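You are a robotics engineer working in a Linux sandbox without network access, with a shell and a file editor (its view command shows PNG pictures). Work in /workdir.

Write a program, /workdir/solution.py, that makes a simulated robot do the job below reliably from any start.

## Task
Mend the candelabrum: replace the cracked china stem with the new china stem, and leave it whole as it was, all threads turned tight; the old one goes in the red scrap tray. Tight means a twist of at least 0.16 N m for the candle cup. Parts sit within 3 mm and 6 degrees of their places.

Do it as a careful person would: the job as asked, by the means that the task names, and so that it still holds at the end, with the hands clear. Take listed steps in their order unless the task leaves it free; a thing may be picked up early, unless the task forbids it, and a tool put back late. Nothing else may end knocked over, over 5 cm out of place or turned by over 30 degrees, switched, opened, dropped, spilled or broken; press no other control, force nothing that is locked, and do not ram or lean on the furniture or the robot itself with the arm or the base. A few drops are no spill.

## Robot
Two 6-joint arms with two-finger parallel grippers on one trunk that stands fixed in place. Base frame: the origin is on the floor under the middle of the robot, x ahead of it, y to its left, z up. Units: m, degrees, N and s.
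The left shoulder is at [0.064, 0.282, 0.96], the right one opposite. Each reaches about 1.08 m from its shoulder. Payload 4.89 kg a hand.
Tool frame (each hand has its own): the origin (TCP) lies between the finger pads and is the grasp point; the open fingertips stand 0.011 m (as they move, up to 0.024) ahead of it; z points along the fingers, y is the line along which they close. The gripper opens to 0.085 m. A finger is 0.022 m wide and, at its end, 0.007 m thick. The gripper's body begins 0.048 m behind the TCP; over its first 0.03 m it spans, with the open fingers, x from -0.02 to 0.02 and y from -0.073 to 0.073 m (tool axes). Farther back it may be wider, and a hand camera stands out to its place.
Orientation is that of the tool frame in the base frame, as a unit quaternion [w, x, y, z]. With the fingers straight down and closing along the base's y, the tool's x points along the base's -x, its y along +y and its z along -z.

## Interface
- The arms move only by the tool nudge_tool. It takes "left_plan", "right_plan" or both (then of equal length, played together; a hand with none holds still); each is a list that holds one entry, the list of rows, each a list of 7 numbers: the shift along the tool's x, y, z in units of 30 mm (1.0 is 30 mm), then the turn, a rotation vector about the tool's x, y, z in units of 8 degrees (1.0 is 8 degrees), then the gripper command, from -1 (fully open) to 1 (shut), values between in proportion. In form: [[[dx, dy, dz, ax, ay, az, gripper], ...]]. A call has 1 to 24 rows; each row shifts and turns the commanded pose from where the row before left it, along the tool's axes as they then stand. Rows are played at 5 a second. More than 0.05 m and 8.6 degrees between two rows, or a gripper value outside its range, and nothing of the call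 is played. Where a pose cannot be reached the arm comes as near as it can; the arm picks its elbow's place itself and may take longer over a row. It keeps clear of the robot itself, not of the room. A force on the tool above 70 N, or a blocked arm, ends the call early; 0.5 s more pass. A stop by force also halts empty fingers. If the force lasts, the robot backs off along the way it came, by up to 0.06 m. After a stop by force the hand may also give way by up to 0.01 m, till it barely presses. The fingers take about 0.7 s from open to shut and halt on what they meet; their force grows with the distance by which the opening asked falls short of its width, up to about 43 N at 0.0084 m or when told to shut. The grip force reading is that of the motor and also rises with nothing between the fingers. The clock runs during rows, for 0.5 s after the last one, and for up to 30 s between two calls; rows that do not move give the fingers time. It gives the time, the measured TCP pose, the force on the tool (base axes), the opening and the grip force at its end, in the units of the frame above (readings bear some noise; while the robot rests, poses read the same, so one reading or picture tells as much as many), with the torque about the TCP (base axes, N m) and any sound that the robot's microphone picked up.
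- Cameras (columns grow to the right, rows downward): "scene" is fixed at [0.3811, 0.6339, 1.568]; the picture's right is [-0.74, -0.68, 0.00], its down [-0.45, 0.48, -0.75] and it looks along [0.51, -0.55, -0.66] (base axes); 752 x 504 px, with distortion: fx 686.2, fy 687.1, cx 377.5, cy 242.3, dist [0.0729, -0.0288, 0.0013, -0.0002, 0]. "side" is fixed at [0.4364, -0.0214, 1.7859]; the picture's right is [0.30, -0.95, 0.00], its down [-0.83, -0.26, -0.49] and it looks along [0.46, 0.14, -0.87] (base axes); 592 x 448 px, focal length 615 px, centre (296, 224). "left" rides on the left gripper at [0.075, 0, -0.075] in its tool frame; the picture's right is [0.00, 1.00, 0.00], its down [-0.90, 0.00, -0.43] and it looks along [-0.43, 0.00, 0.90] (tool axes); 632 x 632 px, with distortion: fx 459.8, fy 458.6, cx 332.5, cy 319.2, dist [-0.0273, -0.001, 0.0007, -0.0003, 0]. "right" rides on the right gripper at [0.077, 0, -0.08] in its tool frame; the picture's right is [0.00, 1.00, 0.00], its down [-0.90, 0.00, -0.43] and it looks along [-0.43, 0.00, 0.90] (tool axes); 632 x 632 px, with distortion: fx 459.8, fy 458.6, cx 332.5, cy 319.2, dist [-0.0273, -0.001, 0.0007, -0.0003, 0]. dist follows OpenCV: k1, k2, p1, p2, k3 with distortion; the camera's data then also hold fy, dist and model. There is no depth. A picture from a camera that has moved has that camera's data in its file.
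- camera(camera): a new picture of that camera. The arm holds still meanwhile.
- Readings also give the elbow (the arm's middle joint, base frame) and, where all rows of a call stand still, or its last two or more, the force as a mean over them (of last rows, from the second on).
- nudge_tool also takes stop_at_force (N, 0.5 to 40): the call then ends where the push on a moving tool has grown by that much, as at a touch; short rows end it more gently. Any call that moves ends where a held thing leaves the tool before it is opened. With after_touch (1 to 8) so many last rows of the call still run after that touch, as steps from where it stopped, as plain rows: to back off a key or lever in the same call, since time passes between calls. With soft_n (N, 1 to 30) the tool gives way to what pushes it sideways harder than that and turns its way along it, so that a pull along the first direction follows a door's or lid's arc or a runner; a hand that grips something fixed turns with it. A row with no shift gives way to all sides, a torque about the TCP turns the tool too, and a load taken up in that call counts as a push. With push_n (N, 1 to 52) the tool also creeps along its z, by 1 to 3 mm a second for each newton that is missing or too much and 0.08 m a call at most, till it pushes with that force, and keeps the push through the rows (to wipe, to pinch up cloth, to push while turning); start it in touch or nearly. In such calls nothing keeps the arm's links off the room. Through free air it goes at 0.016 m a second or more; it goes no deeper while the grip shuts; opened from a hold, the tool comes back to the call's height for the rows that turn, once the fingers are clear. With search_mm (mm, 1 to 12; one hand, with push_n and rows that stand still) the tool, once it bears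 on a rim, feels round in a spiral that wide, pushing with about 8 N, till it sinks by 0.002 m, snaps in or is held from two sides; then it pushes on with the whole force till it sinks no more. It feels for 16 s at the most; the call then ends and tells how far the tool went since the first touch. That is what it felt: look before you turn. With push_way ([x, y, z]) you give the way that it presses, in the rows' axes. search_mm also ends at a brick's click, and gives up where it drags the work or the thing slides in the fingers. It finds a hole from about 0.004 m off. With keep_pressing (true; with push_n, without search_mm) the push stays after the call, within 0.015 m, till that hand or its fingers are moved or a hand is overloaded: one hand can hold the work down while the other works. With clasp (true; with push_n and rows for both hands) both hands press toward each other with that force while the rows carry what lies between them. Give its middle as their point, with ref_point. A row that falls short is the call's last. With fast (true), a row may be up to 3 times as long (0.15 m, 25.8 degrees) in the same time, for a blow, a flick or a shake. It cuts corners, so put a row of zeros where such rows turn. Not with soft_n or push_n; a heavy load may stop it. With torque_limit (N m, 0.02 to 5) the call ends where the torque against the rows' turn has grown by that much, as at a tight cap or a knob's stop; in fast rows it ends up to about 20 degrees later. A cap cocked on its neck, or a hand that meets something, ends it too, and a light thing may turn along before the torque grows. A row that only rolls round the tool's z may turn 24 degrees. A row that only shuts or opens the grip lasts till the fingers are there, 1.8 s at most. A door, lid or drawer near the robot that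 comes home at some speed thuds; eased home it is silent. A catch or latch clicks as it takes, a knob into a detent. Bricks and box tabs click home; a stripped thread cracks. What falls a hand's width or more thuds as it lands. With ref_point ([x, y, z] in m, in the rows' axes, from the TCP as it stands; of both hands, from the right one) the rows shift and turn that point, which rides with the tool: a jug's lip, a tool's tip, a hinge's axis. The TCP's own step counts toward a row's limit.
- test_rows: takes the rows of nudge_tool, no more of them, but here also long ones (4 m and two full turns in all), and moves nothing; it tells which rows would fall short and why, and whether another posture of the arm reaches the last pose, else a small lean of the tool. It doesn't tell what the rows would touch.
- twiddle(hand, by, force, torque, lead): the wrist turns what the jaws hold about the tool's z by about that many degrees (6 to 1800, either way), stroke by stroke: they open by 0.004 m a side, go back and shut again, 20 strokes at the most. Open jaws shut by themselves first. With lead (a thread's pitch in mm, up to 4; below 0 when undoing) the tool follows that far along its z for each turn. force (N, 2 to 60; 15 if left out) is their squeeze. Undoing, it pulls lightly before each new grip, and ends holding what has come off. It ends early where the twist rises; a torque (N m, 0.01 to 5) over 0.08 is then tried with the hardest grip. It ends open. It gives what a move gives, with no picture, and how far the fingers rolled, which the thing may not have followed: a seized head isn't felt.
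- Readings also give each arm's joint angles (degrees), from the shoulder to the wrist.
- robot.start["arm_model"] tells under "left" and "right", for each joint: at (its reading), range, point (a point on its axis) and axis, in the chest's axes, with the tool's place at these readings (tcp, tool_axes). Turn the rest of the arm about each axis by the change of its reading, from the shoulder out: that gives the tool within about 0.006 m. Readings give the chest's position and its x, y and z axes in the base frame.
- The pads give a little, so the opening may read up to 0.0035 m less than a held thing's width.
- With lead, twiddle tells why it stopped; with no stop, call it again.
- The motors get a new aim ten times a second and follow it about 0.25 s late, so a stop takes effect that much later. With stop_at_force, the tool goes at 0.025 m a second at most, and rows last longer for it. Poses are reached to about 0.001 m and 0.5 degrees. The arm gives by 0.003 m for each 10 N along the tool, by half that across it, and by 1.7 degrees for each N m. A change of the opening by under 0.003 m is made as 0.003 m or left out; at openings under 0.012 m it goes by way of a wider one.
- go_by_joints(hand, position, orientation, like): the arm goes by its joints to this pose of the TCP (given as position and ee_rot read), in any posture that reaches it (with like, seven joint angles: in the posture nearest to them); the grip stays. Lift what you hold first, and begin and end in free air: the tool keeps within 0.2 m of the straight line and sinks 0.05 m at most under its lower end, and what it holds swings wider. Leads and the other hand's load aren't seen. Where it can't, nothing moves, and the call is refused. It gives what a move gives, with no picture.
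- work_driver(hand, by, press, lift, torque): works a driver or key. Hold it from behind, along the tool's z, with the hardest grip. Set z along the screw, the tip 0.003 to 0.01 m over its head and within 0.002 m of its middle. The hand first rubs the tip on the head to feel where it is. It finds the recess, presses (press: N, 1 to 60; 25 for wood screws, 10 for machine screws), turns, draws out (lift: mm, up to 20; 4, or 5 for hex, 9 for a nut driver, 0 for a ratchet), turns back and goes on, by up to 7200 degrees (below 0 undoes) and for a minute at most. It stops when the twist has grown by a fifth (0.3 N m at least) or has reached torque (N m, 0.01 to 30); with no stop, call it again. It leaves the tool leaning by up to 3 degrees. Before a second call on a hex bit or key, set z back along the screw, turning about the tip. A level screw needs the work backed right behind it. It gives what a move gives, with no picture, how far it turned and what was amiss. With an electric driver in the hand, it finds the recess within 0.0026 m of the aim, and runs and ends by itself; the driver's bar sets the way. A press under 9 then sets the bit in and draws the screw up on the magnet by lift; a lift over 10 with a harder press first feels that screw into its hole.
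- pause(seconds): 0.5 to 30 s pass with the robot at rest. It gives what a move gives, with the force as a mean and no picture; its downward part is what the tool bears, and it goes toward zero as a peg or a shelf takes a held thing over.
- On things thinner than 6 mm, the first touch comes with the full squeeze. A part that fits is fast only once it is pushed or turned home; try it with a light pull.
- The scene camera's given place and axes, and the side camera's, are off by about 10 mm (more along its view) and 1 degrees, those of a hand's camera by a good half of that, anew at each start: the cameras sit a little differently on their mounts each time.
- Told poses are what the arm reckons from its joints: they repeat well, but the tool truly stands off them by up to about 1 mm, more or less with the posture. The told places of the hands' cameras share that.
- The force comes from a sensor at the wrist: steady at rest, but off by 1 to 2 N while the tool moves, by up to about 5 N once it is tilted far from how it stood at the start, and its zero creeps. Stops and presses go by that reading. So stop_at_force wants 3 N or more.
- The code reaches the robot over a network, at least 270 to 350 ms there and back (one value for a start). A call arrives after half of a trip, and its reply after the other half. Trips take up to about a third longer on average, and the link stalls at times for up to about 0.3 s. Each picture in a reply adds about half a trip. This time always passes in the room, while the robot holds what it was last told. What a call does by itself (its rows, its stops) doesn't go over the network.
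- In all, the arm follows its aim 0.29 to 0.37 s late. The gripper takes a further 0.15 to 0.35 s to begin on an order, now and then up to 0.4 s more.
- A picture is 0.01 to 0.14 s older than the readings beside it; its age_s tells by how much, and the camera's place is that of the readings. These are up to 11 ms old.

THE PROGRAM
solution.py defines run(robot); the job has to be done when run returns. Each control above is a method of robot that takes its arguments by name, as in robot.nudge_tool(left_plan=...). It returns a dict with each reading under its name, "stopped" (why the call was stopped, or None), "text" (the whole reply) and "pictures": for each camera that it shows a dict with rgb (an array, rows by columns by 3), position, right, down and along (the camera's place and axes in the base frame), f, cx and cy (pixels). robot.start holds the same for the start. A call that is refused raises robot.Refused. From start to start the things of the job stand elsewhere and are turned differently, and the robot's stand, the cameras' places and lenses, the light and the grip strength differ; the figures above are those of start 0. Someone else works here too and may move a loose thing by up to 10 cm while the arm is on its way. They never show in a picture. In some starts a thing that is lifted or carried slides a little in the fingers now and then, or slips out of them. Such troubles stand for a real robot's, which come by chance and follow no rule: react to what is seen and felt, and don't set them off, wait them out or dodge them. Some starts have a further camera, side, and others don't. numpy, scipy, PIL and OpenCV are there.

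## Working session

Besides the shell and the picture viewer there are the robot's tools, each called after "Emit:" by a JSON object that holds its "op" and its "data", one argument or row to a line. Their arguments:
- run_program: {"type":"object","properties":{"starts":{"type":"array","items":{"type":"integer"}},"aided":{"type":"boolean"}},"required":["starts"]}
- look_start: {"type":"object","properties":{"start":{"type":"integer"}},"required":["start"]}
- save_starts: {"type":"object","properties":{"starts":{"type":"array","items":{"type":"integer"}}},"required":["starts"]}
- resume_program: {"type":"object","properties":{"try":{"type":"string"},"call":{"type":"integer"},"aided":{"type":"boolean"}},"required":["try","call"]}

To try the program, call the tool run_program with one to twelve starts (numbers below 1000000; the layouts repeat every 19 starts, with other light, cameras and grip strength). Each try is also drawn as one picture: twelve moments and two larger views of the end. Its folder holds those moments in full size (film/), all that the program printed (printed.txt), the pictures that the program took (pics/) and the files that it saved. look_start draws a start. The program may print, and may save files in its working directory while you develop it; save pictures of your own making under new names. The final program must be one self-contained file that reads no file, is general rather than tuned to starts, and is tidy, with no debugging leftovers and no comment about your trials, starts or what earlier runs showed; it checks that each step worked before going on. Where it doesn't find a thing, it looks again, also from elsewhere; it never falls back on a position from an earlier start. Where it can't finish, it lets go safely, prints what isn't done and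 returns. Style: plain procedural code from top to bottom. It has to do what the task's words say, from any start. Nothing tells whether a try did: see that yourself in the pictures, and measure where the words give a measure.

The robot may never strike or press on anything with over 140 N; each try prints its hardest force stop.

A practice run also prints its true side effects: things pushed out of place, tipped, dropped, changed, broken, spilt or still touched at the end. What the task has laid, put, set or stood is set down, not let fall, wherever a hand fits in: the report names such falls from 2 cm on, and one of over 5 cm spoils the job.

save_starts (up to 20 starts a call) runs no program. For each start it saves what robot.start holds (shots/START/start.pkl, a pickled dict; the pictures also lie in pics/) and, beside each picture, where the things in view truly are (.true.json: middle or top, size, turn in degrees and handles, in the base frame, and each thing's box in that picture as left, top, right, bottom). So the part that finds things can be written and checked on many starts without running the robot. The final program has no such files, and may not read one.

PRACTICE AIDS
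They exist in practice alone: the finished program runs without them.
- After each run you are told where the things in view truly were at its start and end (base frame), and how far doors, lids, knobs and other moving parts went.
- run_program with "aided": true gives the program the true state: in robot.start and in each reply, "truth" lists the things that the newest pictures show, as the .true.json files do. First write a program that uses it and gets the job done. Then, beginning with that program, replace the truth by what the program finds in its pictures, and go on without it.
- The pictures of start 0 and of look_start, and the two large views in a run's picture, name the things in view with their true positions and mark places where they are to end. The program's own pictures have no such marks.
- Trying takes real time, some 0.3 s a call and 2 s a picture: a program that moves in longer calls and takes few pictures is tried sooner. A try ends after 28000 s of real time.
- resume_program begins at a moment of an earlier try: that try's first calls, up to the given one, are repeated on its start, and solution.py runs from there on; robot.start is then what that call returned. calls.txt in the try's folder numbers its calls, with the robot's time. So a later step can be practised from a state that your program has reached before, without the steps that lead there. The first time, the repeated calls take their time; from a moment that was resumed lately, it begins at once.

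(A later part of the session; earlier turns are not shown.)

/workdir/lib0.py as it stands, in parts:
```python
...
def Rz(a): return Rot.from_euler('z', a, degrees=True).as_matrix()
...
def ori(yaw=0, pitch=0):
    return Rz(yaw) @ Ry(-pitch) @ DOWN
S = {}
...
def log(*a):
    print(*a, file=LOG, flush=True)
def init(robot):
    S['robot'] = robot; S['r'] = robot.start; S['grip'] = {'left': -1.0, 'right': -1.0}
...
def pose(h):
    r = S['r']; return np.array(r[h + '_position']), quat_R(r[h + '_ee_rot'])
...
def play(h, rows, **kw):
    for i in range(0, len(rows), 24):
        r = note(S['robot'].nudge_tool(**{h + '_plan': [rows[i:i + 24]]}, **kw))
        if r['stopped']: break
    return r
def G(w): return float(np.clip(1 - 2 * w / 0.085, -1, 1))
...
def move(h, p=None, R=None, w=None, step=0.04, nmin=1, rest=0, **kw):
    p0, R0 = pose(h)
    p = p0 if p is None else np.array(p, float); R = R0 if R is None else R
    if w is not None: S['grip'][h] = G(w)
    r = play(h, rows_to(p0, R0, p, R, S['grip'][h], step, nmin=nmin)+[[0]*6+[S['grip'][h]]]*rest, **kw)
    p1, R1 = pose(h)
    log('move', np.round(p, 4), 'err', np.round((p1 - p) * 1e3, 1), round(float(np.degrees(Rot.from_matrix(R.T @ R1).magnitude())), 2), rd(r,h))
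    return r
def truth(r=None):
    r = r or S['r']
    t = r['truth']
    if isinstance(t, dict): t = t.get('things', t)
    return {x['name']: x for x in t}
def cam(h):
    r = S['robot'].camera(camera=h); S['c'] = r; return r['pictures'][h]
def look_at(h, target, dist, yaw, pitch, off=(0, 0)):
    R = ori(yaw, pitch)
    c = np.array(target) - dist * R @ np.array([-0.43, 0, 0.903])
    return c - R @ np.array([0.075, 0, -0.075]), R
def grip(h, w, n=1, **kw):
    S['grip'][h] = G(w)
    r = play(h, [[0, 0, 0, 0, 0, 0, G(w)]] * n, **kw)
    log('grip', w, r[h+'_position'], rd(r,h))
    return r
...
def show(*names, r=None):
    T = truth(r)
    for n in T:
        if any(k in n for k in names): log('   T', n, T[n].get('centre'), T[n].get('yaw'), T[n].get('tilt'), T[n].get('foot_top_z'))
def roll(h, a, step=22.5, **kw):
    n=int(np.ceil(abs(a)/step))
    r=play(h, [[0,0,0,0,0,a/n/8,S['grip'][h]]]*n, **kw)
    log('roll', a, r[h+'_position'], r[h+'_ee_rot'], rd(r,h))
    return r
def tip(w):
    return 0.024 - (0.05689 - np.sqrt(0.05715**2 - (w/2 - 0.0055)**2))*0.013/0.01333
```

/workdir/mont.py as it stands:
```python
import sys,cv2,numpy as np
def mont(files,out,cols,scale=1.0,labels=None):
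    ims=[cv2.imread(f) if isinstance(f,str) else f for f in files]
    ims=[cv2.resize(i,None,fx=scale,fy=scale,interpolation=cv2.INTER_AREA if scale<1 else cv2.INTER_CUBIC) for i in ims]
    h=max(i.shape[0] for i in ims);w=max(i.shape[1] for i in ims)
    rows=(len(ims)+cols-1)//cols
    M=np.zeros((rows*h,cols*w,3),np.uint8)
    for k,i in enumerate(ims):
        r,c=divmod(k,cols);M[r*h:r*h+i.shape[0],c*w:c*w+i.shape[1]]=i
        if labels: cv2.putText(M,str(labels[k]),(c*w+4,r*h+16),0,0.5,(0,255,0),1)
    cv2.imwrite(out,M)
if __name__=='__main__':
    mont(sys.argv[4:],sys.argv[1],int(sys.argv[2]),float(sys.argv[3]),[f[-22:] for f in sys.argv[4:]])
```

View /workdir/v/a.png

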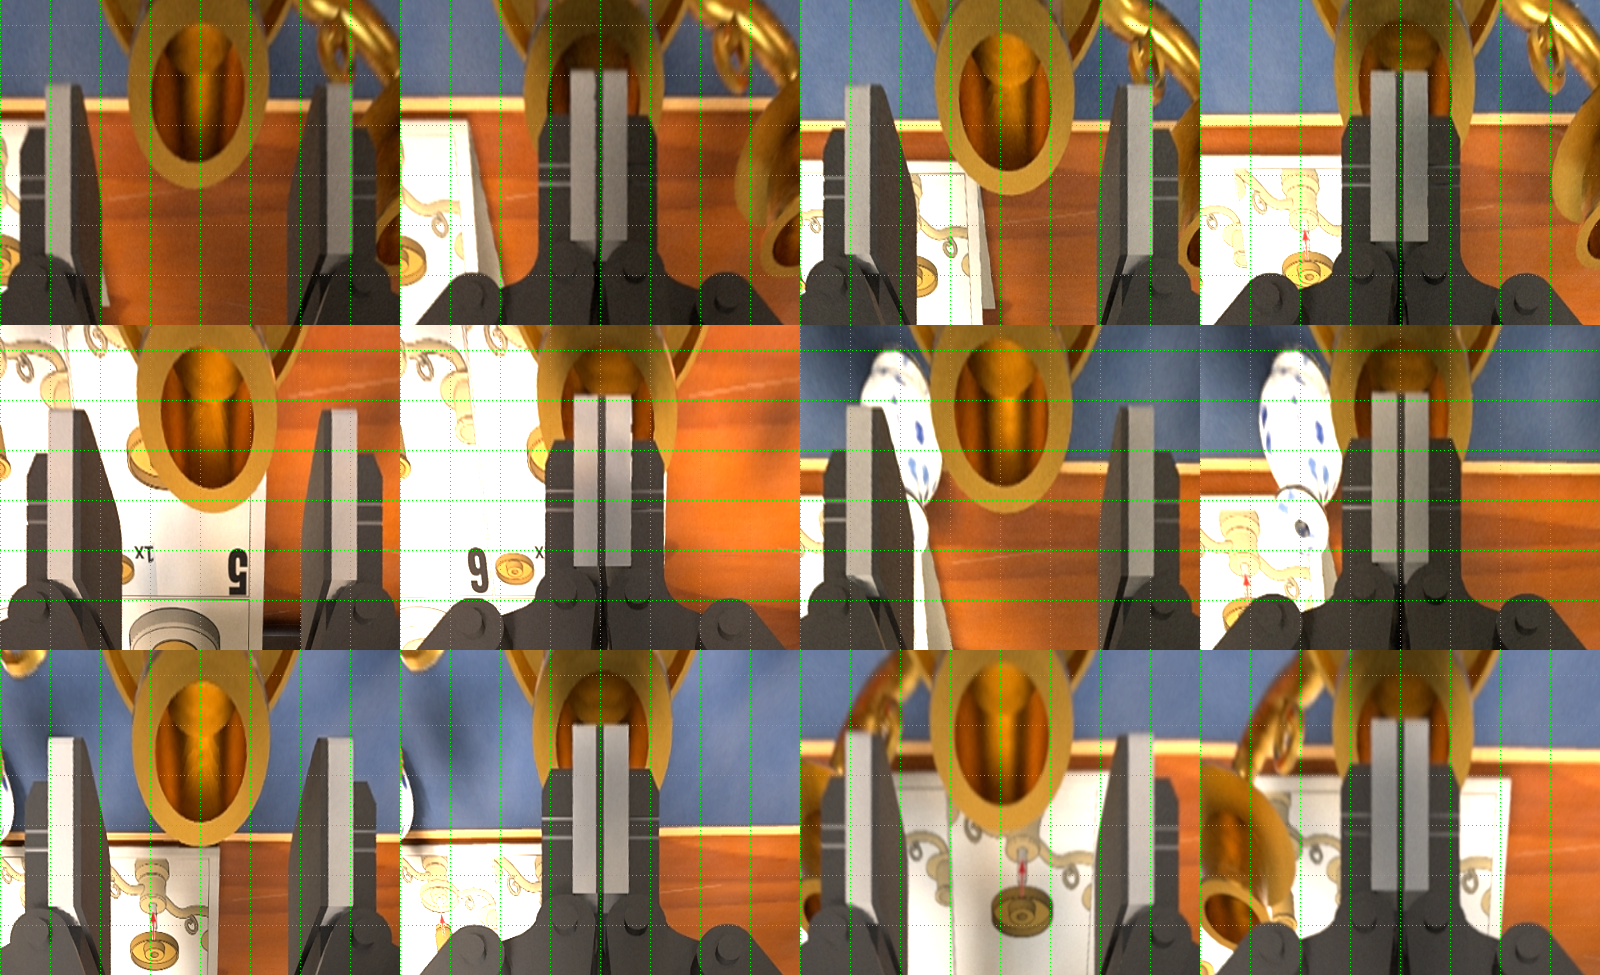

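```bash
cd /workdir; cat > ex.py <<'E'
import json
h='left'; F=0.769
def at(xy,z): return np.array([xy[0],xy[1],z])
KN={}; REC=[]
class Lost(Exception): pass
def see(tag=''):
    p=cam(h); T=truth(S['c'])
    for n,t in T.items():
        if n in KN and 'centre' in t and 'centre' in KN[n] and n!=S.get('held') and n!=S.get('was') and np.linalg.norm(np.subtract(t['centre'],KN[n]['centre']))>0.006: log('!!! MOVED',tag,n,KN[n]['centre'],KN[n]['yaw'],t['centre'],t['yaw'],S['r']['time'])
        if n=='red scrap tray' and n in KN:
            a,b=[np.array(x.get('top',x.get('centre'))[:2]) for x in (t,KN[n])]
            if np.linalg.norm(a-b)>0.006: log('!!! MOVED',tag,n,b,a,S['r']['time'])
    KN.update(T); S['was']=S.get('held')
    REC.append(dict(tag=tag,held=S.get('held'),pos=list(p['position']),truth=T,read={k:v for k,v in S['r'].items() if k.startswith('left')})); json.dump(REC,open('rec.json','w'))
def inhand(n,tag):
    T=truth(); p,R=pose(h)
    if S['r']['left_width']<0.02:
        log('!!! LOST',tag,n,T.get(n)); see('lost'); move(h,[p[0]-0.05,p[1],1.05],ori(0),0.085,rest=3); see('lost'); log('!!! LOST',KN[n]); raise Lost
    if n not in T: log('   H',tag,n,'unseen'); return S['o']
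    c=np.array(T[n]['centre']); o=c-p
    if tag=='gripped': S['o0']=R.T@o
    S['bad']=np.linalg.norm(R.T@o-S['o0'])>0.003 or T[n]['tilt']>2
    log('!!! SLID' if S['bad'] else '   H',tag,n,np.round((R.T@o-S['o0'])*1e3,1),T[n]['yaw'],T[n]['tilt'],'w',S['r']['left_width'],'t',S['r']['time']); S['o']=o; return o
def lower(z, R, xy=None, fine=0.005, f=4):
    p,R0=pose(h); xy=p[:2] if xy is None else xy
    if p[2]>z+fine: move(h,at(xy,z+fine),R,step=0.02,rest=1)
    return move(h,at(xy,z-0.005),R,step=0.001,stop_at_force=f)
P={'candle cup':(0.032,0.012,0.043),'drip pan':(0.052,0.0015,0.014),'brass arm piece':(0.029,0.0015,0.056),'brass collar':(0.036,0.0015,0.016)}
SEAT={'candle cup':0.937,'drip pan':0.923,'brass arm piece':0.899,'brass collar':0.883}
def zt(n): return P[n][1]+tip(P[n][0])
def drop(n): return pose(h)[0][2]-KN[n]['centre'][2]+(P[n][2]/2 if n in P else 0.04)
def pick(n,z0,R,zup):
    for k in range(3):
        xy=np.array(KN[n]['centre'][:2])
        move(h,at(xy,max(z0+zt(n)+0.06,pose(h)[0][2])),R,P[n][0]+0.02)
        if z0<0.8: move(h,at(xy,z0+zt(n)+0.07),R)
        see('above '+n)
        if np.hypot(*(KN[n]['centre'][:2]-xy))<0.003: break
    xy=np.array(KN[n]['centre'][:2])
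    move(h,at(xy,z0+zt(n)),R,step=0.02,rest=1); grip(h,0); S['held']=n; see('gripped'); inhand(n,'gripped')
    move(h,at(xy,zup),R,step=0.01 if z0>0.8 else 0.03); inhand(n,'lifted')
def put(n,xy,R,zup):
    move(h,at(xy,zup),R); inhand(n,'carried')
    move(h,at(xy,F+zt(n)+0.04),R,step=0.03); see('low'); o=inhand(n,'low')
    lower(F+drop(n),R,xy); inhand(n,'down'); grip(h,P[n][0]+0.02); S['held']=None; move(h,at(xy,zup),R); see('put '+n); show(n)
def mount(n,R,R0):
    for k in range(3):
        home=np.array(KN[n]['centre'][:2]); zup=1.005 if 'cup' in n else 0.99
        pick(n,F,R0,zup)
        c=np.array(KN['marble foot']['centre'][:2])
        if not S['bad']:
            move(h,at(c,zup),R,rest=1); see('carried'); o=inhand(n,'carried')
        if not S['bad']: break
        see('slid'); put(n,home,R0,zup+0.01)
    c=np.array(KN['marble foot']['centre'][:2]); xy=c-o[:2]; d=drop(n)
    move(h,at(xy,0.949+d+0.003),R,rest=1)
    move(h,at(xy,0.949+d-0.008),R,step=0.001,stop_at_force=4); inhand(n,'entered'); log('   entered at',pose(h)[0][2]-d,S['r']['stopped'] is not None)
    if 'cup' in n: return xy
    lower(SEAT[n]+d,R,xy); inhand(n,'down'); grip(h,P[n][0]+0.02); S['held']=None; move(h,at(xy,1.0),R,step=0.03); see('mounted'); show(n,'foot')
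def stemgrip(base,yaw):
    R=ori(yaw,40); return np.array(base)+[0,0,0.073]-R[:,2]*0.002,R
def az(xy): return np.degrees(np.arctan2(xy[1]-0.42,xy[0]-0.06))
def run(robot):
    try: job(robot)
    except Lost: pass
def job(robot):
    init(robot); KN.update(truth())
    move('right',[0.40,-0.42,1.2],ori(0))
    for y in (0.45,0.2,-0.05):
        move(h,[0.62,y,1.2],ori(0,0),rest=1); see('survey')
    for yaw,pitch,d in ((-50,0,0.34),(0,30,0.3),(50,0,0.34)):
        c=np.array(KN['marble foot']['centre'][:2])
        p,R=look_at(h,at(c,0.88),d,yaw,pitch); move(h,p,R,rest=1); see('calib')
    b=np.array(KN['blue felt board']['centre'][:2]); c=np.array(KN['marble foot']['centre'][:2])
    show('foot','board','new','tray')
    psi=(KN['brass arm piece']['yaw']+90)%180-90
    move(h, at(c,1.01), ori(0,0), 0.048,rest=1); see('over cup'); c=np.array(KN['marble foot']['centre'][:2])
    z=0.974; n='candle cup'
    roll(h,135)
    for i in range(9):
        move(h, at(c,z), ori(-135,0), step=0.02)
        g=G(0.045); up=[0,0,-0.001/0.03,0,0,0,1]
        play(h,[[0]*6+[1],up]+[[0,0,0,0,0,-22.5/8,1]]*12+([[0]*6+[g]] if i<8 else []))
        if i<8: S['grip'][h]=g; roll(h,270)
        z+=0.00094
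    S['grip'][h]=1; S['held']=n; inhand(n,'gripped')
    move(h,at(c,1.005),ori(135),step=0.004); see('lifted'); inhand('candle cup','lifted'); show('foot','arm')
    spots={'candle cup':b+[-0.085,0.385],'drip pan':b+[-0.085,0.295],'brass collar':b+[-0.085,0.22],'brass arm piece':b+[0.01,0.32]}
    put('candle cup',spots['candle cup'],ori(0),1.005)
    R=ori(psi); pick('drip pan',0.923,R,0.995); put('drip pan',spots['drip pan'],ori(0),0.995)
    RA=ori(90*np.sign(psi))
    pick('brass arm piece',0.899,R,0.995); put('brass arm piece',spots['brass arm piece'],RA,0.995)
    pick('brass collar',0.883,ori(0),0.995); put('brass collar',spots['brass collar'],ori(0),0.995)
    n='cracked china stem'; c=np.array(KN['marble foot']['centre'][:2])
    g,R=stemgrip(at(c,0.803),az(c))
    move(h,g-R[:,2]*0.13,R,0.055,rest=1); see('above '+n); move(h,g,R,step=0.02,rest=1); grip(h,0); S['held']=n; see('gripped'); inhand(n,'gripped')
    move(h,g+[0,0,0.16],R,step=0.01); see('lifted'); inhand(n,'lifted')
    t=KN['red scrap tray']; t=np.array(t.get('top',t.get('centre'))[:2])
    g,R=stemgrip(at(t,0.773),az(t))
    move(h,g+[-0.05,0.03,0.17],R,step=0.025); see('carried'); inhand(n,'carried')
    t=KN['red scrap tray']; t=np.array(t.get('top',t.get('centre'))[:2]); g,R=stemgrip(at(t,0.773),az(t))
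    move(h,g+[0,0,0.04],R,step=0.025); see('low'); inhand(n,'low')
    lower(0.773+drop(n),R,g[:2]); inhand(n,'down'); grip(h,0.055); S['held']=None; move(h,g-R[:,2]*0.06,R,step=0.02); move(h,g-R[:,2]*0.12+[0,0,0.08],R); see('put '+n); show(n)
    n='new china stem'
    for j in range(3):
        for k in range(3):
            s=np.array(KN[n]['centre'][:2]); yaw=az(s)
            if abs((Rz(-yaw)@at(c-s,0))[1])<0.10 and (Rz(-yaw)@at(c-s,0))[0]<0: yaw+=45*np.sign((Rz(-yaw)@at(c-s,0))[1])
            g,R=stemgrip(at(s,F),yaw)
            move(h,g-R[:,2]*0.1+[0,0,0.1],R,0.055); move(h,g-R[:,2]*0.07,R); see('above '+n)
            if np.hypot(*(KN[n]['centre'][:2]-s))<0.003: break
        move(h,g,R,step=0.02,rest=1); grip(h,0); S['held']=n; see('gripped'); inhand(n,'gripped')
        move(h,g+[0,0,0.2],R,step=0.025); inhand(n,'lifted')
        g1,R1=stemgrip(at(c,0.949),az(c))
        move(h,g1+[0,0,0.02],R1,step=0.025,rest=1); see('carried'); o=inhand(n,'carried'); c=np.array(KN['marble foot']['centre'][:2]); xy=c-o[:2]; d=drop(n)
        if not S['bad']: break
        move(h,g+[0,0,0.2],R,step=0.025); lower(F+d,R,g[:2],fine=0.012); grip(h,0.055); S['held']=None; move(h,g-R[:,2]*0.07,R); see('put '+n)
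    R=R1
    move(h,at(xy,0.949+d+0.003),R,rest=1)
    move(h,at(xy,0.949+d-0.008),R,step=0.001,stop_at_force=4); inhand(n,'entered'); log('   entered at',pose(h)[0][2]-d,S['r']['stopped'] is not None)
    lower(0.803+d,R,xy); inhand(n,'down'); grip(h,0.055); S['held']=None; move(h,pose(h)[0]-R[:,2]*0.13,R); see('mounted'); show(n,'foot')
    move(h,pose(h)[0]+[0,0,0.03],ori(0))
    mount('brass collar',ori(0),ori(0))
    mount('brass arm piece',ori(psi),RA)
    mount('drip pan',ori(psi),ori(0))
    xy=mount('candle cup',ori(135),ori(0))
    z=pose(h)[0][2]
    for i in range(12):
        if i: move(h,at(xy,z),ori(135))
        S['grip'][h]=1
        play(h,[[0]*6+[1],[0,0,0.001/0.03,0,0,0,1]])
        r=roll(h,270,step=22.5 if i<7 else 11.25,torque_limit=0.12); show('cup')
        if r['stopped']: break
        grip(h,0.045); roll(h,-270); z-=0.00094
    show('cup','foot','arm')
    for k in range(10):
        r=play(h,[[0,0,0,0,0,4/8,1],[0]*6+[1],[0]*6+[1]]); T=truth(); log('   Q',r['left_torque'][2],r['left_joint angles'][6],[T[n]['yaw'] for n in ('candle cup','drip pan','brass arm piece','marble foot') if n in T])
        if r['left_torque'][2]>0.3: break
    grip(h,0.06); S['held']=None; move(h,at(xy,1.01),pose(h)[1]); move(h,at(xy-[0.1,0],1.08),ori(0)); see('end'); show('cup','foot','arm')
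E
cp ex.py aided2.py; cat lib0.py ex.py > solution.py
```

```text
(no output)
```

Emit:
{"op": "run_program", "data": {
  "starts": [0,1,3,4,5,6,12,17],
  "aided": true
}}

```text
start 0: the program ran to its end; ended at 455 s after 236 calls; force stops 0; side effects: none; picture: runs/011_start0/film.png
truly, at the start (base frame, m): marble foot middle [0.857, 0.267, 0.859], turned -122.0 degrees; new china stem middle [0.844, 0.109, 0.809], turned -76.0 degrees; brass collar middle [0.857, 0.267, 0.891], turned -122.0 degrees; brass arm piece middle [0.857, 0.267, 0.927], turned -122.0 degrees; drip pan middle [0.857, 0.267, 0.93], turned -122.0 degrees; candle cup middle [0.857, 0.267, 0.958], turned -122.0 degrees; cracked china stem middle [0.857, 0.267, 0.843], turned -122.0 degrees; red scrap tray top [0.885, -0.074, 0.773], turned 142.0 degrees
truly, at the end (base frame, m): marble foot middle [0.857, 0.268, 0.859], turned -126.0 degrees; new china stem middle [0.857, 0.268, 0.843], turned -70.0 degrees; brass collar middle [0.857, 0.267, 0.891], turned -117.0 degrees; brass arm piece middle [0.858, 0.268, 0.927], turned -127.0 degrees; drip pan middle [0.857, 0.268, 0.93], turned -127.0 degrees; candle cup middle [0.857, 0.268, 0.958], turned 102.0 degrees; cracked china stem middle [0.886, -0.075, 0.813], turned -142.0 degrees; red scrap tray top [0.885, -0.073, 0.773], turned 142.0 degrees; blue felt board middle [0.875, 0.151, 0.773], turned -90.0 degrees
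truly, parts that move: jewelry bath switch turns from 0 (shut) to 50 (open) degrees: -0 at the start, -0 to -0 on the way, -0 at the end; jewelry bath lid turns from 0 (shut) to 105 (open) degrees: -0 at the start, -0 to -0 on the way, -0 at the end

start 1: the program ran to its end; ended at 486 s after 239 calls; force stops 0; side effects: none; picture: runs/011_start1/film.png
truly, at the start (base frame, m): marble foot middle [0.741, 0.326, 0.859], turned -122.0 degrees; new china stem middle [0.787, 0.13, 0.809], turned -102.0 degrees; brass collar middle [0.741, 0.326, 0.891], turned -122.0 degrees; brass arm piece middle [0.741, 0.326, 0.927], turned -122.0 degrees; drip pan middle [0.741, 0.326, 0.93], turned -122.0 degrees; candle cup middle [0.741, 0.326, 0.958], turned -122.0 degrees; cracked china stem middle [0.741, 0.326, 0.843], turned -122.0 degrees; red scrap tray top [0.789, -0.045, 0.773], turned -90.0 degrees
truly, at the end (base frame, m): marble foot middle [0.741, 0.326, 0.859], turned -122.0 degrees; new china stem middle [0.741, 0.326, 0.843], turned -88.0 degrees; brass collar middle [0.742, 0.326, 0.891], turned -114.0 degrees; brass arm piece middle [0.742, 0.326, 0.927], turned -123.0 degrees; drip pan middle [0.741, 0.325, 0.93], turned -123.0 degrees; candle cup middle [0.741, 0.326, 0.958], turned 78.0 degrees; cracked china stem middle [0.788, -0.045, 0.813], turned -146.0 degrees; red scrap tray top [0.789, -0.045, 0.773], turned -90.0 degrees; blue felt board middle [0.763, 0.29, 0.773], turned -90.0 degrees
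truly, parts that move: jewelry bath switch turns from 0 (shut) to 50 (open) degrees: -0 at the start, -0 to -0 on the way, -0 at the end; ticket press lever turns from 0 (shut) to 45 (open) degrees: -0 at the start, -0 to -0 on the way, -0 at the end

start 3: the program ran to its end; ended at 470 s after 235 calls; force stops 0; side effects: none; picture: runs/011_start3/film.png
truly, at the start (base frame, m): marble foot middle [0.71, 0.176, 0.859], turned -65.0 degrees; new china stem middle [0.673, -0.019, 0.809], turned 70.0 degrees; brass collar middle [0.71, 0.176, 0.891], turned -65.0 degrees; brass arm piece middle [0.71, 0.176, 0.927], turned -65.0 degrees; drip pan middle [0.71, 0.176, 0.93], turned -65.0 degrees; candle cup middle [0.71, 0.176, 0.958], turned -65.0 degrees; cracked china stem middle [0.71, 0.176, 0.843], turned -65.0 degrees; red scrap tray top [0.75, -0.135, 0.773], turned -90.0 degrees; blue felt board middle [0.725, 0.2, 0.773], turned -90.0 degrees
truly, at the end (base frame, m): marble foot middle [0.71, 0.176, 0.859], turned -65.0 degrees; new china stem middle [0.711, 0.177, 0.843], turned 89.0 degrees; brass collar middle [0.71, 0.177, 0.891], turned -67.0 degrees; brass arm piece middle [0.71, 0.177, 0.927], turned -66.0 degrees; drip pan middle [0.71, 0.176, 0.93], turned -65.0 degrees; candle cup middle [0.71, 0.176, 0.958], turned 172.0 degrees; cracked china stem middle [0.749, -0.135, 0.813], turned -83.0 degrees; red scrap tray top [0.75, -0.135, 0.773], turned -90.0 degrees; blue felt board middle [0.725, 0.2, 0.773], turned -90.0 degrees; candelabrum leaflet middle [0.93, 0.03, 0.905], turned -90.0 degrees
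truly, parts that move: ticket press lever turns from 0 (shut) to 45 (open) degrees: -0 at the start, -0 to -0 on the way, -0 at the end; jewelry bath switch turns from 0 (shut) to 50 (open) degrees: -0 at the start, -0 to -0 on the way, -0 at the end; jewelry bath lid turns from 0 (shut) to 105 (open) degrees: -0 at the start, -0 to -0 on the way, -0 at the end

start 4: the program ran to its end; ended at 483 s after 238 calls; force stops 0; side effects: none; picture: runs/011_start4/film.png
truly, at the start (base frame, m): marble foot middle [0.789, 0.24, 0.859], turned -46.0 degrees; new china stem middle [0.905, 0.103, 0.809], turned 149.0 degrees; brass collar middle [0.789, 0.24, 0.891], turned -46.0 degrees; brass arm piece middle [0.789, 0.24, 0.927], turned -46.0 degrees; drip pan middle [0.789, 0.24, 0.93], turned -46.0 degrees; candle cup middle [0.789, 0.24, 0.958], turned -46.0 degrees; cracked china stem middle [0.789, 0.24, 0.843], turned -46.0 degrees; red scrap tray top [0.85, -0.135, 0.773], turned -90.0 degrees; red scrap tray middle [0.85, -0.135, 0.782], turned -90.0 degrees
truly, at the end (base frame, m): marble foot middle [0.789, 0.24, 0.859], turned -46.0 degrees; new china stem middle [0.788, 0.24, 0.843], turned 108.0 degrees; brass collar middle [0.789, 0.24, 0.891], turned -46.0 degrees; brass arm piece middle [0.789, 0.24, 0.927], turned -45.0 degrees; drip pan middle [0.788, 0.24, 0.93], turned -47.0 degrees; candle cup middle [0.789, 0.24, 0.958], turned 176.0 degrees; cracked china stem middle [0.85, -0.135, 0.813], turned -66.0 degrees; red scrap tray top [0.85, -0.135, 0.773], turned -90.0 degrees; blue felt board middle [0.825, 0.2, 0.773], turned -90.0 degrees; candelabrum leaflet middle [1.03, 0.03, 0.905], turned -90.0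 degrees
truly, parts that move: jewelry bath switch turns from 0 (shut) to 50 (open) degrees: -0 at the start, -0 to -0 on the way, -0 at the end; jewelry bath lid turns from 0 (shut) to 105 (open) degrees: -0 at the start, -0 to -0 on the way, -0 at the end; ticket press lever turns from 0 (shut) to 45 (open) degrees: -0 at the start, -0 to -0 on the way, -0 at the end; price dial turns from -100 (shut) to 100 (open) degrees: -100 at the start, -100 to -100 on the way, -100 at the end

start 5: the program ran to its end; ended at 474 s after 240 calls; force stops 0; side effects: none; picture: runs/011_start5/film.png
truly, at the start (base frame, m): marble foot middle [0.672, 0.121, 0.859], turned -75.0 degrees; new china stem middle [0.802, -0.027, 0.809], turned -172.0 degrees; brass collar middle [0.672, 0.121, 0.891], turned -75.0 degrees; brass arm piece middle [0.672, 0.121, 0.927], turned -75.0 degrees; drip pan middle [0.672, 0.121, 0.93], turned -75.0 degrees; candle cup middle [0.672, 0.121, 0.958], turned -75.0 degrees; cracked china stem middle [0.672, 0.121, 0.843], turned -75.0 degrees; red scrap tray top [0.75, -0.235, 0.773], turned -90.0 degrees; red scrap tray middle [0.75, -0.235, 0.782], turned -90.0 degrees; blue felt board middle [0.725, 0.1, 0.773], turned -90.0 degrees
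truly, at the end (base frame, m): marble foot middle [0.672, 0.121, 0.859], turned -74.0 degrees; new china stem middle [0.672, 0.12, 0.843], turned 146.0 degrees; brass collar middle [0.672, 0.121, 0.891], turned -68.0 degrees; brass arm piece middle [0.671, 0.121, 0.927], turned -74.0 degrees; drip pan middle [0.672, 0.121, 0.93], turned -75.0 degrees; candle cup middle [0.672, 0.121, 0.958], turned 158.0 degrees; cracked china stem middle [0.751, -0.235, 0.813], turned -91.0 degrees; red scrap tray top [0.75, -0.235, 0.773], turned -90.0 degrees; blue felt board middle [0.725, 0.1, 0.773], turned -90.0 degrees
truly, parts that move: jewelry bath switch turns from 0 (shut) to 50 (open) degrees: -0 at the start, -0 to -0 on the way, -0 at the end; jewelry bath lid turns from 0 (shut) to 105 (open) degrees: -0 at the start, -0 to -0 on the way, -0 at the end; ticket press lever turns from 0 (shut) to 45 (open) degrees: -0 at the start, -0 to -0 on the way, -0 at the end; bulb test key slides from 0 (shut) to 4 (open) mm: -0 at the start, -0 to -0 on the way, -0 at the end

start 6: the program ran to its end; ended at 212 s after 104 calls; force stops 0; side effects: cb stem old was dropped, not set down; picture: runs/011_start6/film.png
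truly, at the start (base frame, m): marble foot middle [0.803, 0.069, 0.859], turned -47.0 degrees; new china stem middle [0.874, 0.204, 0.809], turned 47.0 degrees; brass collar middle [0.803, 0.069, 0.891], turned -47.0 degrees; brass arm piece middle [0.803, 0.069, 0.927], turned -47.0 degrees; drip pan middle [0.803, 0.069, 0.93], turned -47.0 degrees; candle cup middle [0.803, 0.069, 0.958], turned -47.0 degrees; cracked china stem middle [0.803, 0.069, 0.843], turned -47.0 degrees; red scrap tray top [0.845, -0.238, 0.773], turned -90.0 degrees; blue felt board middle [0.821, 0.097, 0.773], turned -90.0 degrees
truly, at the end (base frame, m): marble foot middle [0.803, 0.069, 0.859], turned -47.0 degrees; new china stem middle [0.874, 0.204, 0.809], turned 47.0 degrees; brass collar middle [0.736, 0.317, 0.777], turned -47.0 degrees; brass arm piece middle [0.833, 0.417, 0.798], turned -90.0 degrees; drip pan middle [0.736, 0.391, 0.776], turned 0.0 degrees; candle cup middle [0.736, 0.482, 0.79], turned 68.0 degrees; cracked china stem middle [0.802, 0.069, 0.843], turned -46.0 degrees; red scrap tray top [0.845, -0.238, 0.773], turned -90.0 degrees; blue felt board middle [0.821, 0.097, 0.773], turned -90.0 degrees; candelabrum leaflet middle [1.03, -0.07, 0.905], turned -90.0 degrees; red scrap tray middle [0.845, -0.238, 0.782], turned -90.0 degrees
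truly, parts that move: ticket press lever turns from 0 (shut) to 45 (open) degrees: -0 at the start, -0 to -0 on the way, -0 at the end; jewelry bath switch turns from 0 (shut) to 50 (open) degrees: -0 at the start, -0 to -0 on the way, -0 at the end

start 12: the program ran to its end; ended at 492 s after 235 calls; force stops 0; side effects: none; picture: runs/011_start12/film.png
truly, at the start (base frame, m): marble foot middle [0.877, 0.117, 0.859], turned -101.0 degrees; new china stem middle [0.763, 0.114, 0.809], turned -52.0 degrees; brass collar middle [0.877, 0.117, 0.891], turned -101.0 degrees; brass arm piece middle [0.877, 0.117, 0.927], turned -101.0 degrees; drip pan middle [0.877, 0.117, 0.93], turned -101.0 degrees; candle cup middle [0.877, 0.117, 0.958], turned -101.0 degrees; cracked china stem middle [0.877, 0.117, 0.843], turned -101.0 degrees; red scrap tray top [0.831, -0.108, 0.773], turned 62.0 degrees
truly, at the end (base frame, m): marble foot middle [0.876, 0.117, 0.859], turned -101.0 degrees; new china stem middle [0.876, 0.118, 0.843], turned -49.0 degrees; brass collar middle [0.876, 0.117, 0.891], turned -102.0 degrees; brass arm piece middle [0.877, 0.118, 0.927], turned -100.0 degrees; drip pan middle [0.877, 0.117, 0.93], turned -102.0 degrees; candle cup middle [0.876, 0.117, 0.958], turned 104.0 degrees; cracked china stem middle [0.831, -0.108, 0.813], turned -114.0 degrees; red scrap tray top [0.831, -0.108, 0.773], turned 62.0 degrees; blue felt board middle [0.825, 0.1, 0.773], turned -90.0 degrees; candelabrum leaflet middle [1.03, -0.07, 0.905], turned -90.0 degrees; red scrap tray middle [0.831, -0.108, 0.782], turned 62.0 degrees
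truly, parts that move: ticket press lever turns from 0 (shut) to 45 (open) degrees: -0 at the start, -0 to -0 on the way, -0 at the end; price dial turns from -100 (shut) to 100 (open) degrees: -100 at the start, -100 to -100 on the way, -100 at the end; jewelry bath lid turns from 0 (shut) to 105 (open) degrees: -0 at the start, -0 to -0 on the way, -0 at the end

start 17: the program ran to its end; ended at 484 s after 235 calls; force stops 0; side effects: none; picture: runs/011_start17/film.png
truly, at the start (base frame, m): marble foot middle [0.738, 0.315, 0.859], turned -92.0 degrees; new china stem middle [0.863, 0.247, 0.809], turned 110.0 degrees; brass collar middle [0.738, 0.315, 0.891], turned -92.0 degrees; brass arm piece middle [0.738, 0.315, 0.927], turned -92.0 degrees; drip pan middle [0.738, 0.315, 0.93], turned -92.0 degrees; candle cup middle [0.738, 0.315, 0.958], turned -92.0 degrees; cracked china stem middle [0.738, 0.315, 0.843], turned -92.0 degrees; red scrap tray top [0.789, -0.109, 0.773], turned -90.0 degrees
truly, at the end (base frame, m): marble foot middle [0.738, 0.315, 0.859], turned -92.0 degrees; new china stem middle [0.738, 0.315, 0.843], turned 68.0 degrees; brass collar middle [0.738, 0.316, 0.891], turned -92.0 degrees; brass arm piece middle [0.738, 0.315, 0.927], turned -92.0 degrees; drip pan middle [0.738, 0.315, 0.93], turned -93.0 degrees; candle cup middle [0.738, 0.315, 0.958], turned 120.0 degrees; cracked china stem middle [0.789, -0.109, 0.813], turned -119.0 degrees; red scrap tray top [0.789, -0.108, 0.773], turned -90.0 degrees; blue felt board middle [0.767, 0.227, 0.773], turned -90.0 degrees
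truly, parts that move: jewelry bath switch turns from 0 (shut) to 50 (open) degrees: -0 at the start, -0 to -0 on the way, -0 at the end; ticket press lever turns from 0 (shut) to 45 (open) degrees: -0 at the start, -0 to -0 on the way, -0 at the end; price dial turns from -100 (shut) to 100 (open) degrees: -100 at the start, -100 to -100 on the way, -100 at the end; bulb test key slides from 0 (shut) to 4 (open) mm: -0 at the start, -0 to -0 on the way, -0 at the end; jewelry bath lid turns from 0 (shut) to 105 (open) degrees: -0 at the start, -0 to -0 on the way, -0 at the end
```

```bash
cd /workdir; for d in runs/011*; do echo "== $d"; grep -E '!!!|entered at|   Q' $d/log.txt | cut -c1-170 | awk '/   Q/{q=q" "$2; last=$0; next}{print} END{print q; print last}'; done
```

```text
== runs/011_start0
   entered at 0.9410999999999998 False
   entered at 0.9424 False
   entered at 0.9478 True
   entered at 0.9413 False
   entered at 0.9437 True
 0.1 0.12 0.17 0.17 0.17 0.23 0.2 0.35
   Q 0.35 -164.5 [102.0, -127.0, -127.0, -126.0]
== runs/011_start1
   entered at 0.9399 False
   entered at 0.9409 False
   entered at 0.9416 False
   entered at 0.9412 False
   entered at 0.9445 True
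 0.11 0.15 0.23 0.21 0.26 0.35
   Q 0.35 105.5 [78.0, -123.0, -123.0, -122.0]
== runs/011_start12
   entered at 0.9409999999999998 False
   entered at 0.9404 False
   entered at 0.9412999999999999 False
   entered at 0.9401999999999999 False
   entered at 0.9443 True
 0.11 0.14 0.13 0.17 0.2 0.27 0.35
   Q 0.35 -149.2 [104.0, -101.0, -100.0, -101.0]
== runs/011_start17
   entered at 0.9408999999999998 False
   entered at 0.941 False
   entered at 0.942 False
   entered at 0.9399 False
   entered at 0.9450000000000001 True
 0.1 0.12 0.11 0.18 0.2 0.25 0.31
   Q 0.31 -163.4 [121.0, -93.0, -92.0, -92.0]
== runs/011_start3
   entered at 0.9414 False
   entered at 0.9396 False
   entered at 0.9406 False
   entered at 0.9409000000000001 False
   entered at 0.9445000000000001 True
 0.09 0.1 0.11 0.14 0.17 0.24 0.32
   Q 0.32 -147.2 [172.0, -65.0, -66.0, -65.0]
== runs/011_start4
   entered at 0.9412999999999998 False
   entered at 0.9405 False
   entered at 0.9404 False
   entered at 0.9399 False
   entered at 0.9436000000000001 True
 0.09 0.1 0.12 0.17 0.24 0.25 0.23 0.22 0.24 0.32
   Q 0.32 -169.8 [176.0, -47.0, -45.0, -46.0]
== runs/011_start5
!!! MOVED gripped marble foot [0.672, 0.121, 0.859] -74.0 [0.676, 0.125, 0.862] -74.0 235.5
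!!! MOVED carried marble foot [0.676, 0.125, 0.862] -74.0 [0.672, 0.121, 0.859] -74.0 241.5
   entered at 0.9463999999999997 True
   entered at 0.9414999999999999 False
   entered at 0.9415999999999999 False
   entered at 0.9403999999999999 False
   entered at 0.9444 True
 0.09 0.11 0.13 0.15 0.22 0.3 0.35
   Q 0.35 120.0 [158.0, -75.0, -74.0, -74.0]
== runs/011_start6
!!! LOST lifted cracked china stem {'name': 'cracked china stem', 'centre': [0.802, 0.069, 0.843], 'size': [0.043, 0.043, 0.08], 'yaw': -46.0, 'tilt': 0, 'foot_top_z': [0
!!! LOST {'name': 'cracked china stem', 'centre': [0.802, 0.069, 0.843], 'size': [0.043, 0.043, 0.08], 'yaw': -46.0, 'tilt': 0, 'foot_top_z': [0.803, 0.883]}
```

```bash
cd /workdir; tail -12 runs/011_start6/log.txt | cut -c1-260; echo; grep -B5 -A3 'MOVED gripped' runs/011_start5/log.txt | cut -c1-200; echo; grep -hE 'T marble' runs/011_start0/log.txt | cut -c17-60 | tr '\n' ';'; echo; for d in runs/011*; do grep -E 'H (gripped|lifted|carried|low|down)' $d/log.txt | grep -E 'stem' | awk '{printf "%s:%s ", $2, $(NF-4)} /gripped/{printf "w%s ", $(NF-2)}'; grep -m1 -oE 'w 0.03[0-9]+ [23456][0-9.]+' $d/log.txt; done; P=runs/011_start6/pics; python3 mont.py v/a.png 4 0.6 $(ls $P/*_left.png | tail -4)
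```

```text
   H down brass collar [0.2 0.8 0.1] -47.0 0 w 0.0361 t 191.6
grip 0.055999999999999994 [0.7358, 0.3171, 0.7934] F[0.01, 0.26, 0.61] M[-0.02, 0.01, 0.01] w 0.056 0.1 t193.3 
move [0.736 0.317 0.995] err [-0.2 -0.5 -0.1] 0.36 F[0.1, -0.1, -0.4] M[0.03, 0.03, 0.01] w 0.056 0.0 t195.4 
   T brass collar [0.736, 0.317, 0.777] -47.0 0 [0.769, 0.785]
move [0.7263 0.1052 0.9771] err [-0.6  0.6 -0.4] 0.34 F[0.0, 0.9, -1.8] M[-0.13, -0.14, -0.02] w 0.056 0.1 t198.2 
move [0.8018 0.0695 0.8775] err [ 0.5 -0.9 -0.4] 0.18 F[0.0, 0.8, -1.5] M[-0.12, -0.13, 0.0] w 0.056 0.0 t201.2 
grip 0 [0.8023, 0.0687, 0.8772] F[0.12, 0.76, -1.48] M[-0.09, -0.12, 0.01] w 0.0272 30.9 t202.9 
   H gripped cracked china stem [0. 0. 0.] -47.0 0 w 0.0272 t 202.9
move [0.8018 0.0695 1.0375] err [ 0.1  0.6 -0.9] 0.39 F[0.3, 0.6, -1.7] M[-0.09, -0.11, -0.01] w 0.0 23.8 t207.5 stopped in row 17 (left hand): the held thing left the tool; the commanded pose is now the measured one
!!! LOST lifted cracked china stem {'name': 'cracked china stem', 'centre': [0.802, 0.069, 0.843], 'size': [0.043, 0.043, 0.08], 'yaw': -46.0, 'tilt': 0, 'foot_top_z': [0.803, 0.883]}
move [0.7519 0.0701 1.05  ] err [-0.3  0.3  0.1] 0.26 F[-0.29, 0.11, -0.21] M[0.0, 0.06, 0.02] w 0.0851 0.0 t211.1 
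!!! LOST {'name': 'cracked china stem', 'centre': [0.802, 0.069, 0.843], 'size': [0.043, 0.043, 0.08], 'yaw': -46.0, 'tilt': 0, 'foot_top_z': [0.803, 0.883]}

   T cracked china stem [0.751, -0.235, 0.813] -91.0 0 [0.773, 0.853]
move [ 0.7384 -0.0428  1.0201] err [-0.8  0.3  0.3] 0.37 F[-0.5, -0.4, 0.7] M[0.01, 0.04, 0.06] w 0.0553 0.1 t229.5 
move [ 0.7571 -0.0381  0.8972] err [0.3 0.2 0.5] 0.26 F[-1.4, -0.3, 0.7] M[0.0, -0.05, 0.05] w 0.0553 0.1 t231.3 
move [ 0.8008 -0.0273  0.8435] err [-0.9  0.1 -1.2] 0.3 F[-0.8, -0.5, 0.7] M[0.01, -0.02, 0.07] w 0.0553 0.0 t233.7 the left forearm leant on something, up to 25 N
grip 0 [0.8001, -0.0274, 0.8431] F[-0.65, -0.31, 0.93] M[0.0, -0.01, 0.05] w 0.0293 43.7 t235.5 
!!! MOVED gripped marble foot [0.672, 0.121, 0.859] -74.0 [0.676, 0.125, 0.862] -74.0 235.5
   H gripped new china stem [0. 0. 0.] -173.0 0 w 0.0293 t 235.5
move [ 0.8008 -0.0273  1.0435] err [0.7 0.8 0.3] 0.27 F[-0.6, -0.3, -1.0] M[0.0, -0.02, 0.05] w 0.0293 43.7 t238.7 the left forearm leant on something, up to 5 N
   H lifted new china stem [ 0.1 -0.5 -0.5] -173.0 1 w 0.0293 t 238.7

 [0.857, 0.267, 0.859] -122.0 0 [0.769, 0.94; [0.857, 0.267, 0.859] -122.0 0 [0.769, 0.94; [0.857, 0.267, 0.859] -122.0 0 [0.769, 0.94; [0.857, 0.267, 0.859] -122.0 0 [0.769, 0.94; [0.857, 0.267, 0.859] -122.0 0 [0.769, 0.94; [0.857, 0.267, 0.859] -122.0 0 [0.769, 0.94; [0.856, 0.268, 0.859] -123.0 0 [0.769, 0.94; [0.857, 0.268, 0.859] -126.0 0 [0.769, 0.94;
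gripped:0 w0.0272 lifted:0 carried:0 low:0 down:0 gripped:0 w0.0288 lifted:0 carried:0 down:0 w 0.0311 42.8
gripped:0 w0.0277 lifted:0 carried:1 low:0 down:0 gripped:0 w0.0287 lifted:1 carried:0 down:0 w 0.0307 29.8
gripped:1 w0.0288 lifted:1 carried:0 low:0 down:0 gripped:0 w0.028 lifted:0 carried:1 down:0 w 0.0312 31.8
gripped:0 w0.0291 lifted:0 carried:0 low:0 down:1 gripped:0 w0.0289 lifted:0 carried:1 down:0 w 0.0307 29.7
gripped:0 w0.0292 lifted:0 carried:0 low:1 down:0 gripped:0 w0.0276 lifted:0 carried:0 down:0 w 0.0313 32.8
gripped:0 w0.0284 lifted:0 carried:1 low:0 down:0 gripped:0 w0.0288 lifted:0 carried:1 down:0 w 0.0312 24.5
gripped:0 w0.0293 lifted:0 carried:1 low:0 down:0 gripped:0 w0.0293 lifted:1 carried:0 down:0 w 0.0312 43.7
gripped:0 w0.0272 w 0.0311 30.8
```

View /workdir/v/a.png

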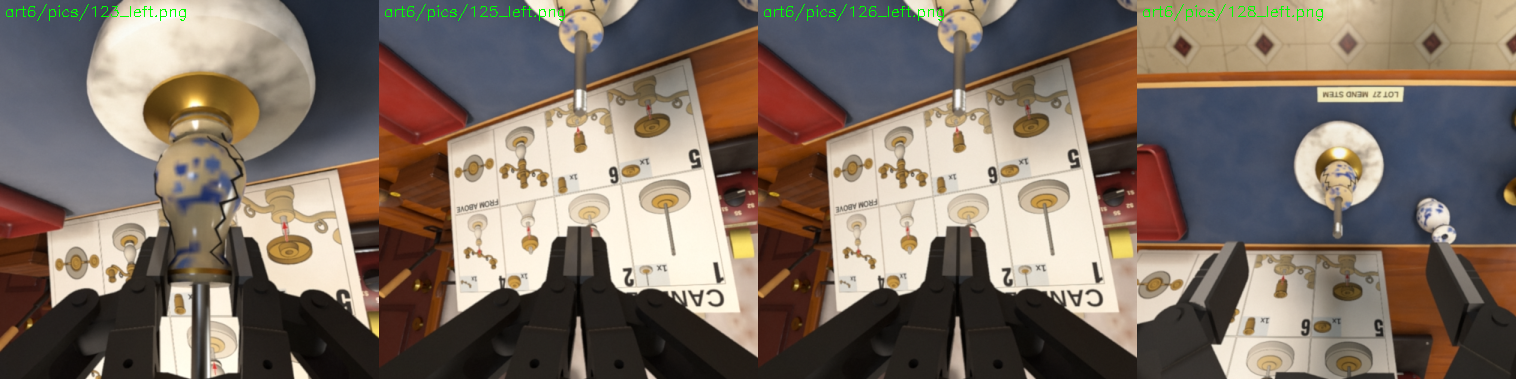

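```bash
cd /workdir; awk '$2>200 && $2<208' runs/011_start6/calls.txt | tr '\n' ';'; cat > ex.py <<'E'
h='left'
def run(robot):
    init(robot); S['grip'][h]=1
    p0,R=pose(h); n='cracked china stem'
    for i in range(1,18):
        r=move(h,p0+[0,0,0.01*i],R,step=0.011); T=truth()[n]; log('    ',np.round((T['centre']-pose(h)[0])*1e3,1),T['tilt'],T['yaw'])
        if r['stopped']: break
E
cat lib0.py ex.py > solution.py
```

```text
97 201.2 s nudge_tool;98 202.9 s nudge_tool;99 203.2 s camera;100 207.5 s nudge_tool;101 207.8 s camera;
```

Emit:
{"op": "resume_program", "data": {
  "try": "runs/011_start6",
  "call": 99,
  "aided": true
}}

```text
start 6: the program ran to its end; ended at 219 s after 14 calls; force stops 0; side effects: none; picture: runs/012_start6/film.png
truly, at the start (base frame, m): marble foot middle [0.803, 0.069, 0.859], turned -47.0 degrees; new china stem middle [0.874, 0.204, 0.809], turned 47.0 degrees; brass collar middle [0.803, 0.069, 0.891], turned -47.0 degrees; brass arm piece middle [0.803, 0.069, 0.927], turned -47.0 degrees; drip pan middle [0.803, 0.069, 0.93], turned -47.0 degrees; candle cup middle [0.803, 0.069, 0.958], turned -47.0 degrees; cracked china stem middle [0.803, 0.069, 0.843], turned -47.0 degrees; red scrap tray top [0.845, -0.238, 0.773], turned -90.0 degrees; blue felt board middle [0.821, 0.097, 0.773], turned -90.0 degrees
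truly, at the end (base frame, m): marble foot middle [0.803, 0.069, 0.859], turned -47.0 degrees; new china stem middle [0.874, 0.204, 0.809], turned 47.0 degrees; brass collar middle [0.736, 0.317, 0.777], turned -47.0 degrees; brass arm piece middle [0.833, 0.417, 0.798], turned -90.0 degrees; drip pan middle [0.736, 0.391, 0.776], turned 0.0 degrees; candle cup middle [0.736, 0.482, 0.79], turned 68.0 degrees; cracked china stem middle [0.803, 0.069, 0.843], turned -42.0 degrees; red scrap tray top [0.845, -0.239, 0.773], turned -90.0 degrees; blue felt board middle [0.821, 0.097, 0.773], turned -90.0 degrees; candelabrum leaflet middle [1.03, -0.07, 0.905], turned -90.0 degrees; red scrap tray middle [0.845, -0.239, 0.782], turned -90.0 degrees
truly, parts that move: ticket press lever turns from 0 (shut) to 45 (open) degrees: -0 at the start, -0 to -0 on the way, -0 at the end; jewelry bath switch turns from 0 (shut) to 50 (open) degrees: -0 at the start, -0 to -0 on the way, -0 at the end
```

```bash
cd /workdir; D=$(ls -d runs/* | tail -1); cat $D/log.txt | paste - - | cut -c20-220 | sed 's/err.*F\[/F[/'
```

```text
 0.8872] F[-0.1, 1.0, -2.9] M[-0.15, -0.17, -0.03] w 0.0272 30.6 t204.4 	     [  0.6  -0.7 -34. ] 0 -47.0
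 0.8972] F[0.2, 0.8, -2.9] M[-0.12, -0.13, -0.03] w 0.0272 30.6 t205.5 	     [  0.4  -0.6 -34.5] 0 -47.0
 0.9072] F[-0.2, 0.8, -3.2] M[-0.14, -0.2, -0.01] w 0.0272 30.6 t206.6 	     [  0.   -0.2 -33.9] 0 -47.0
 0.9172] F[1.2, 1.7, -4.0] M[-0.11, -0.16, 0.01] w 0.0272 30.7 t207.7 	     [  0.4  -0.4 -34.5] 0 -47.0
 0.9272] F[0.7, 0.2, -2.8] M[-0.05, -0.08, 0.02] w 0.0272 31.5 t208.8 	     [  0.    0.  -34.3] 0 -47.0
 0.9372] F[0.2, 2.2, -3.7] M[-0.14, -0.14, -0.03] w 0.0272 30.8 t209.9 	     [  0.   -0.5 -34.2] 0 -47.0
 0.9472] F[0.6, 1.0, -3.7] M[-0.11, -0.19, -0.01] w 0.0272 31.1 t211.0 	     [ -0.1  -0.5 -34.2] 0 -47.0
 0.9572] F[0.3, 0.7, -3.8] M[-0.15, -0.19, -0.02] w 0.0272 30.5 t212.1 	     [ -0.1  -0.5 -34.6] 0 -47.0
 0.9672] F[0.4, 0.4, -3.1] M[-0.08, -0.13, -0.01] w 0.0272 31.2 t213.2 	     [ -0.4  -0.5 -33.9] 0 -47.0
 0.9772] F[0.2, 0.9, -3.1] M[-0.13, -0.14, -0.03] w 0.0272 30.7 t214.3 	     [ -0.3  -0.5 -34.6] 0 -47.0
 0.9872] F[1.4, 2.3, -3.6] M[-0.07, -0.16, -0.05] w 0.0272 30.7 t215.4 	     [ -0.4  -0.2 -34.6] 0 -47.0
 0.9972] F[1.8, 1.0, -3.5] M[-0.09, -0.23, -0.02] w 0.0272 31.3 t216.5 	     [  0.1  -0.7 -34.8] 0 -47.0
 1.0072] F[0.1, 0.3, -1.7] M[-0.07, -0.13, 0.01] w 0.0263 1.4 t217.6 	     [   1.     0.4 -117.4] 0 -45.0
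 1.0172] F[0.2, 0.9, -1.5] M[-0.13, -0.11, -0.04] w 0.0 23.9 t218.4 stopped in row 1 (left hand): the held thing left the tool; the commanded pose is now the measured one	    
```

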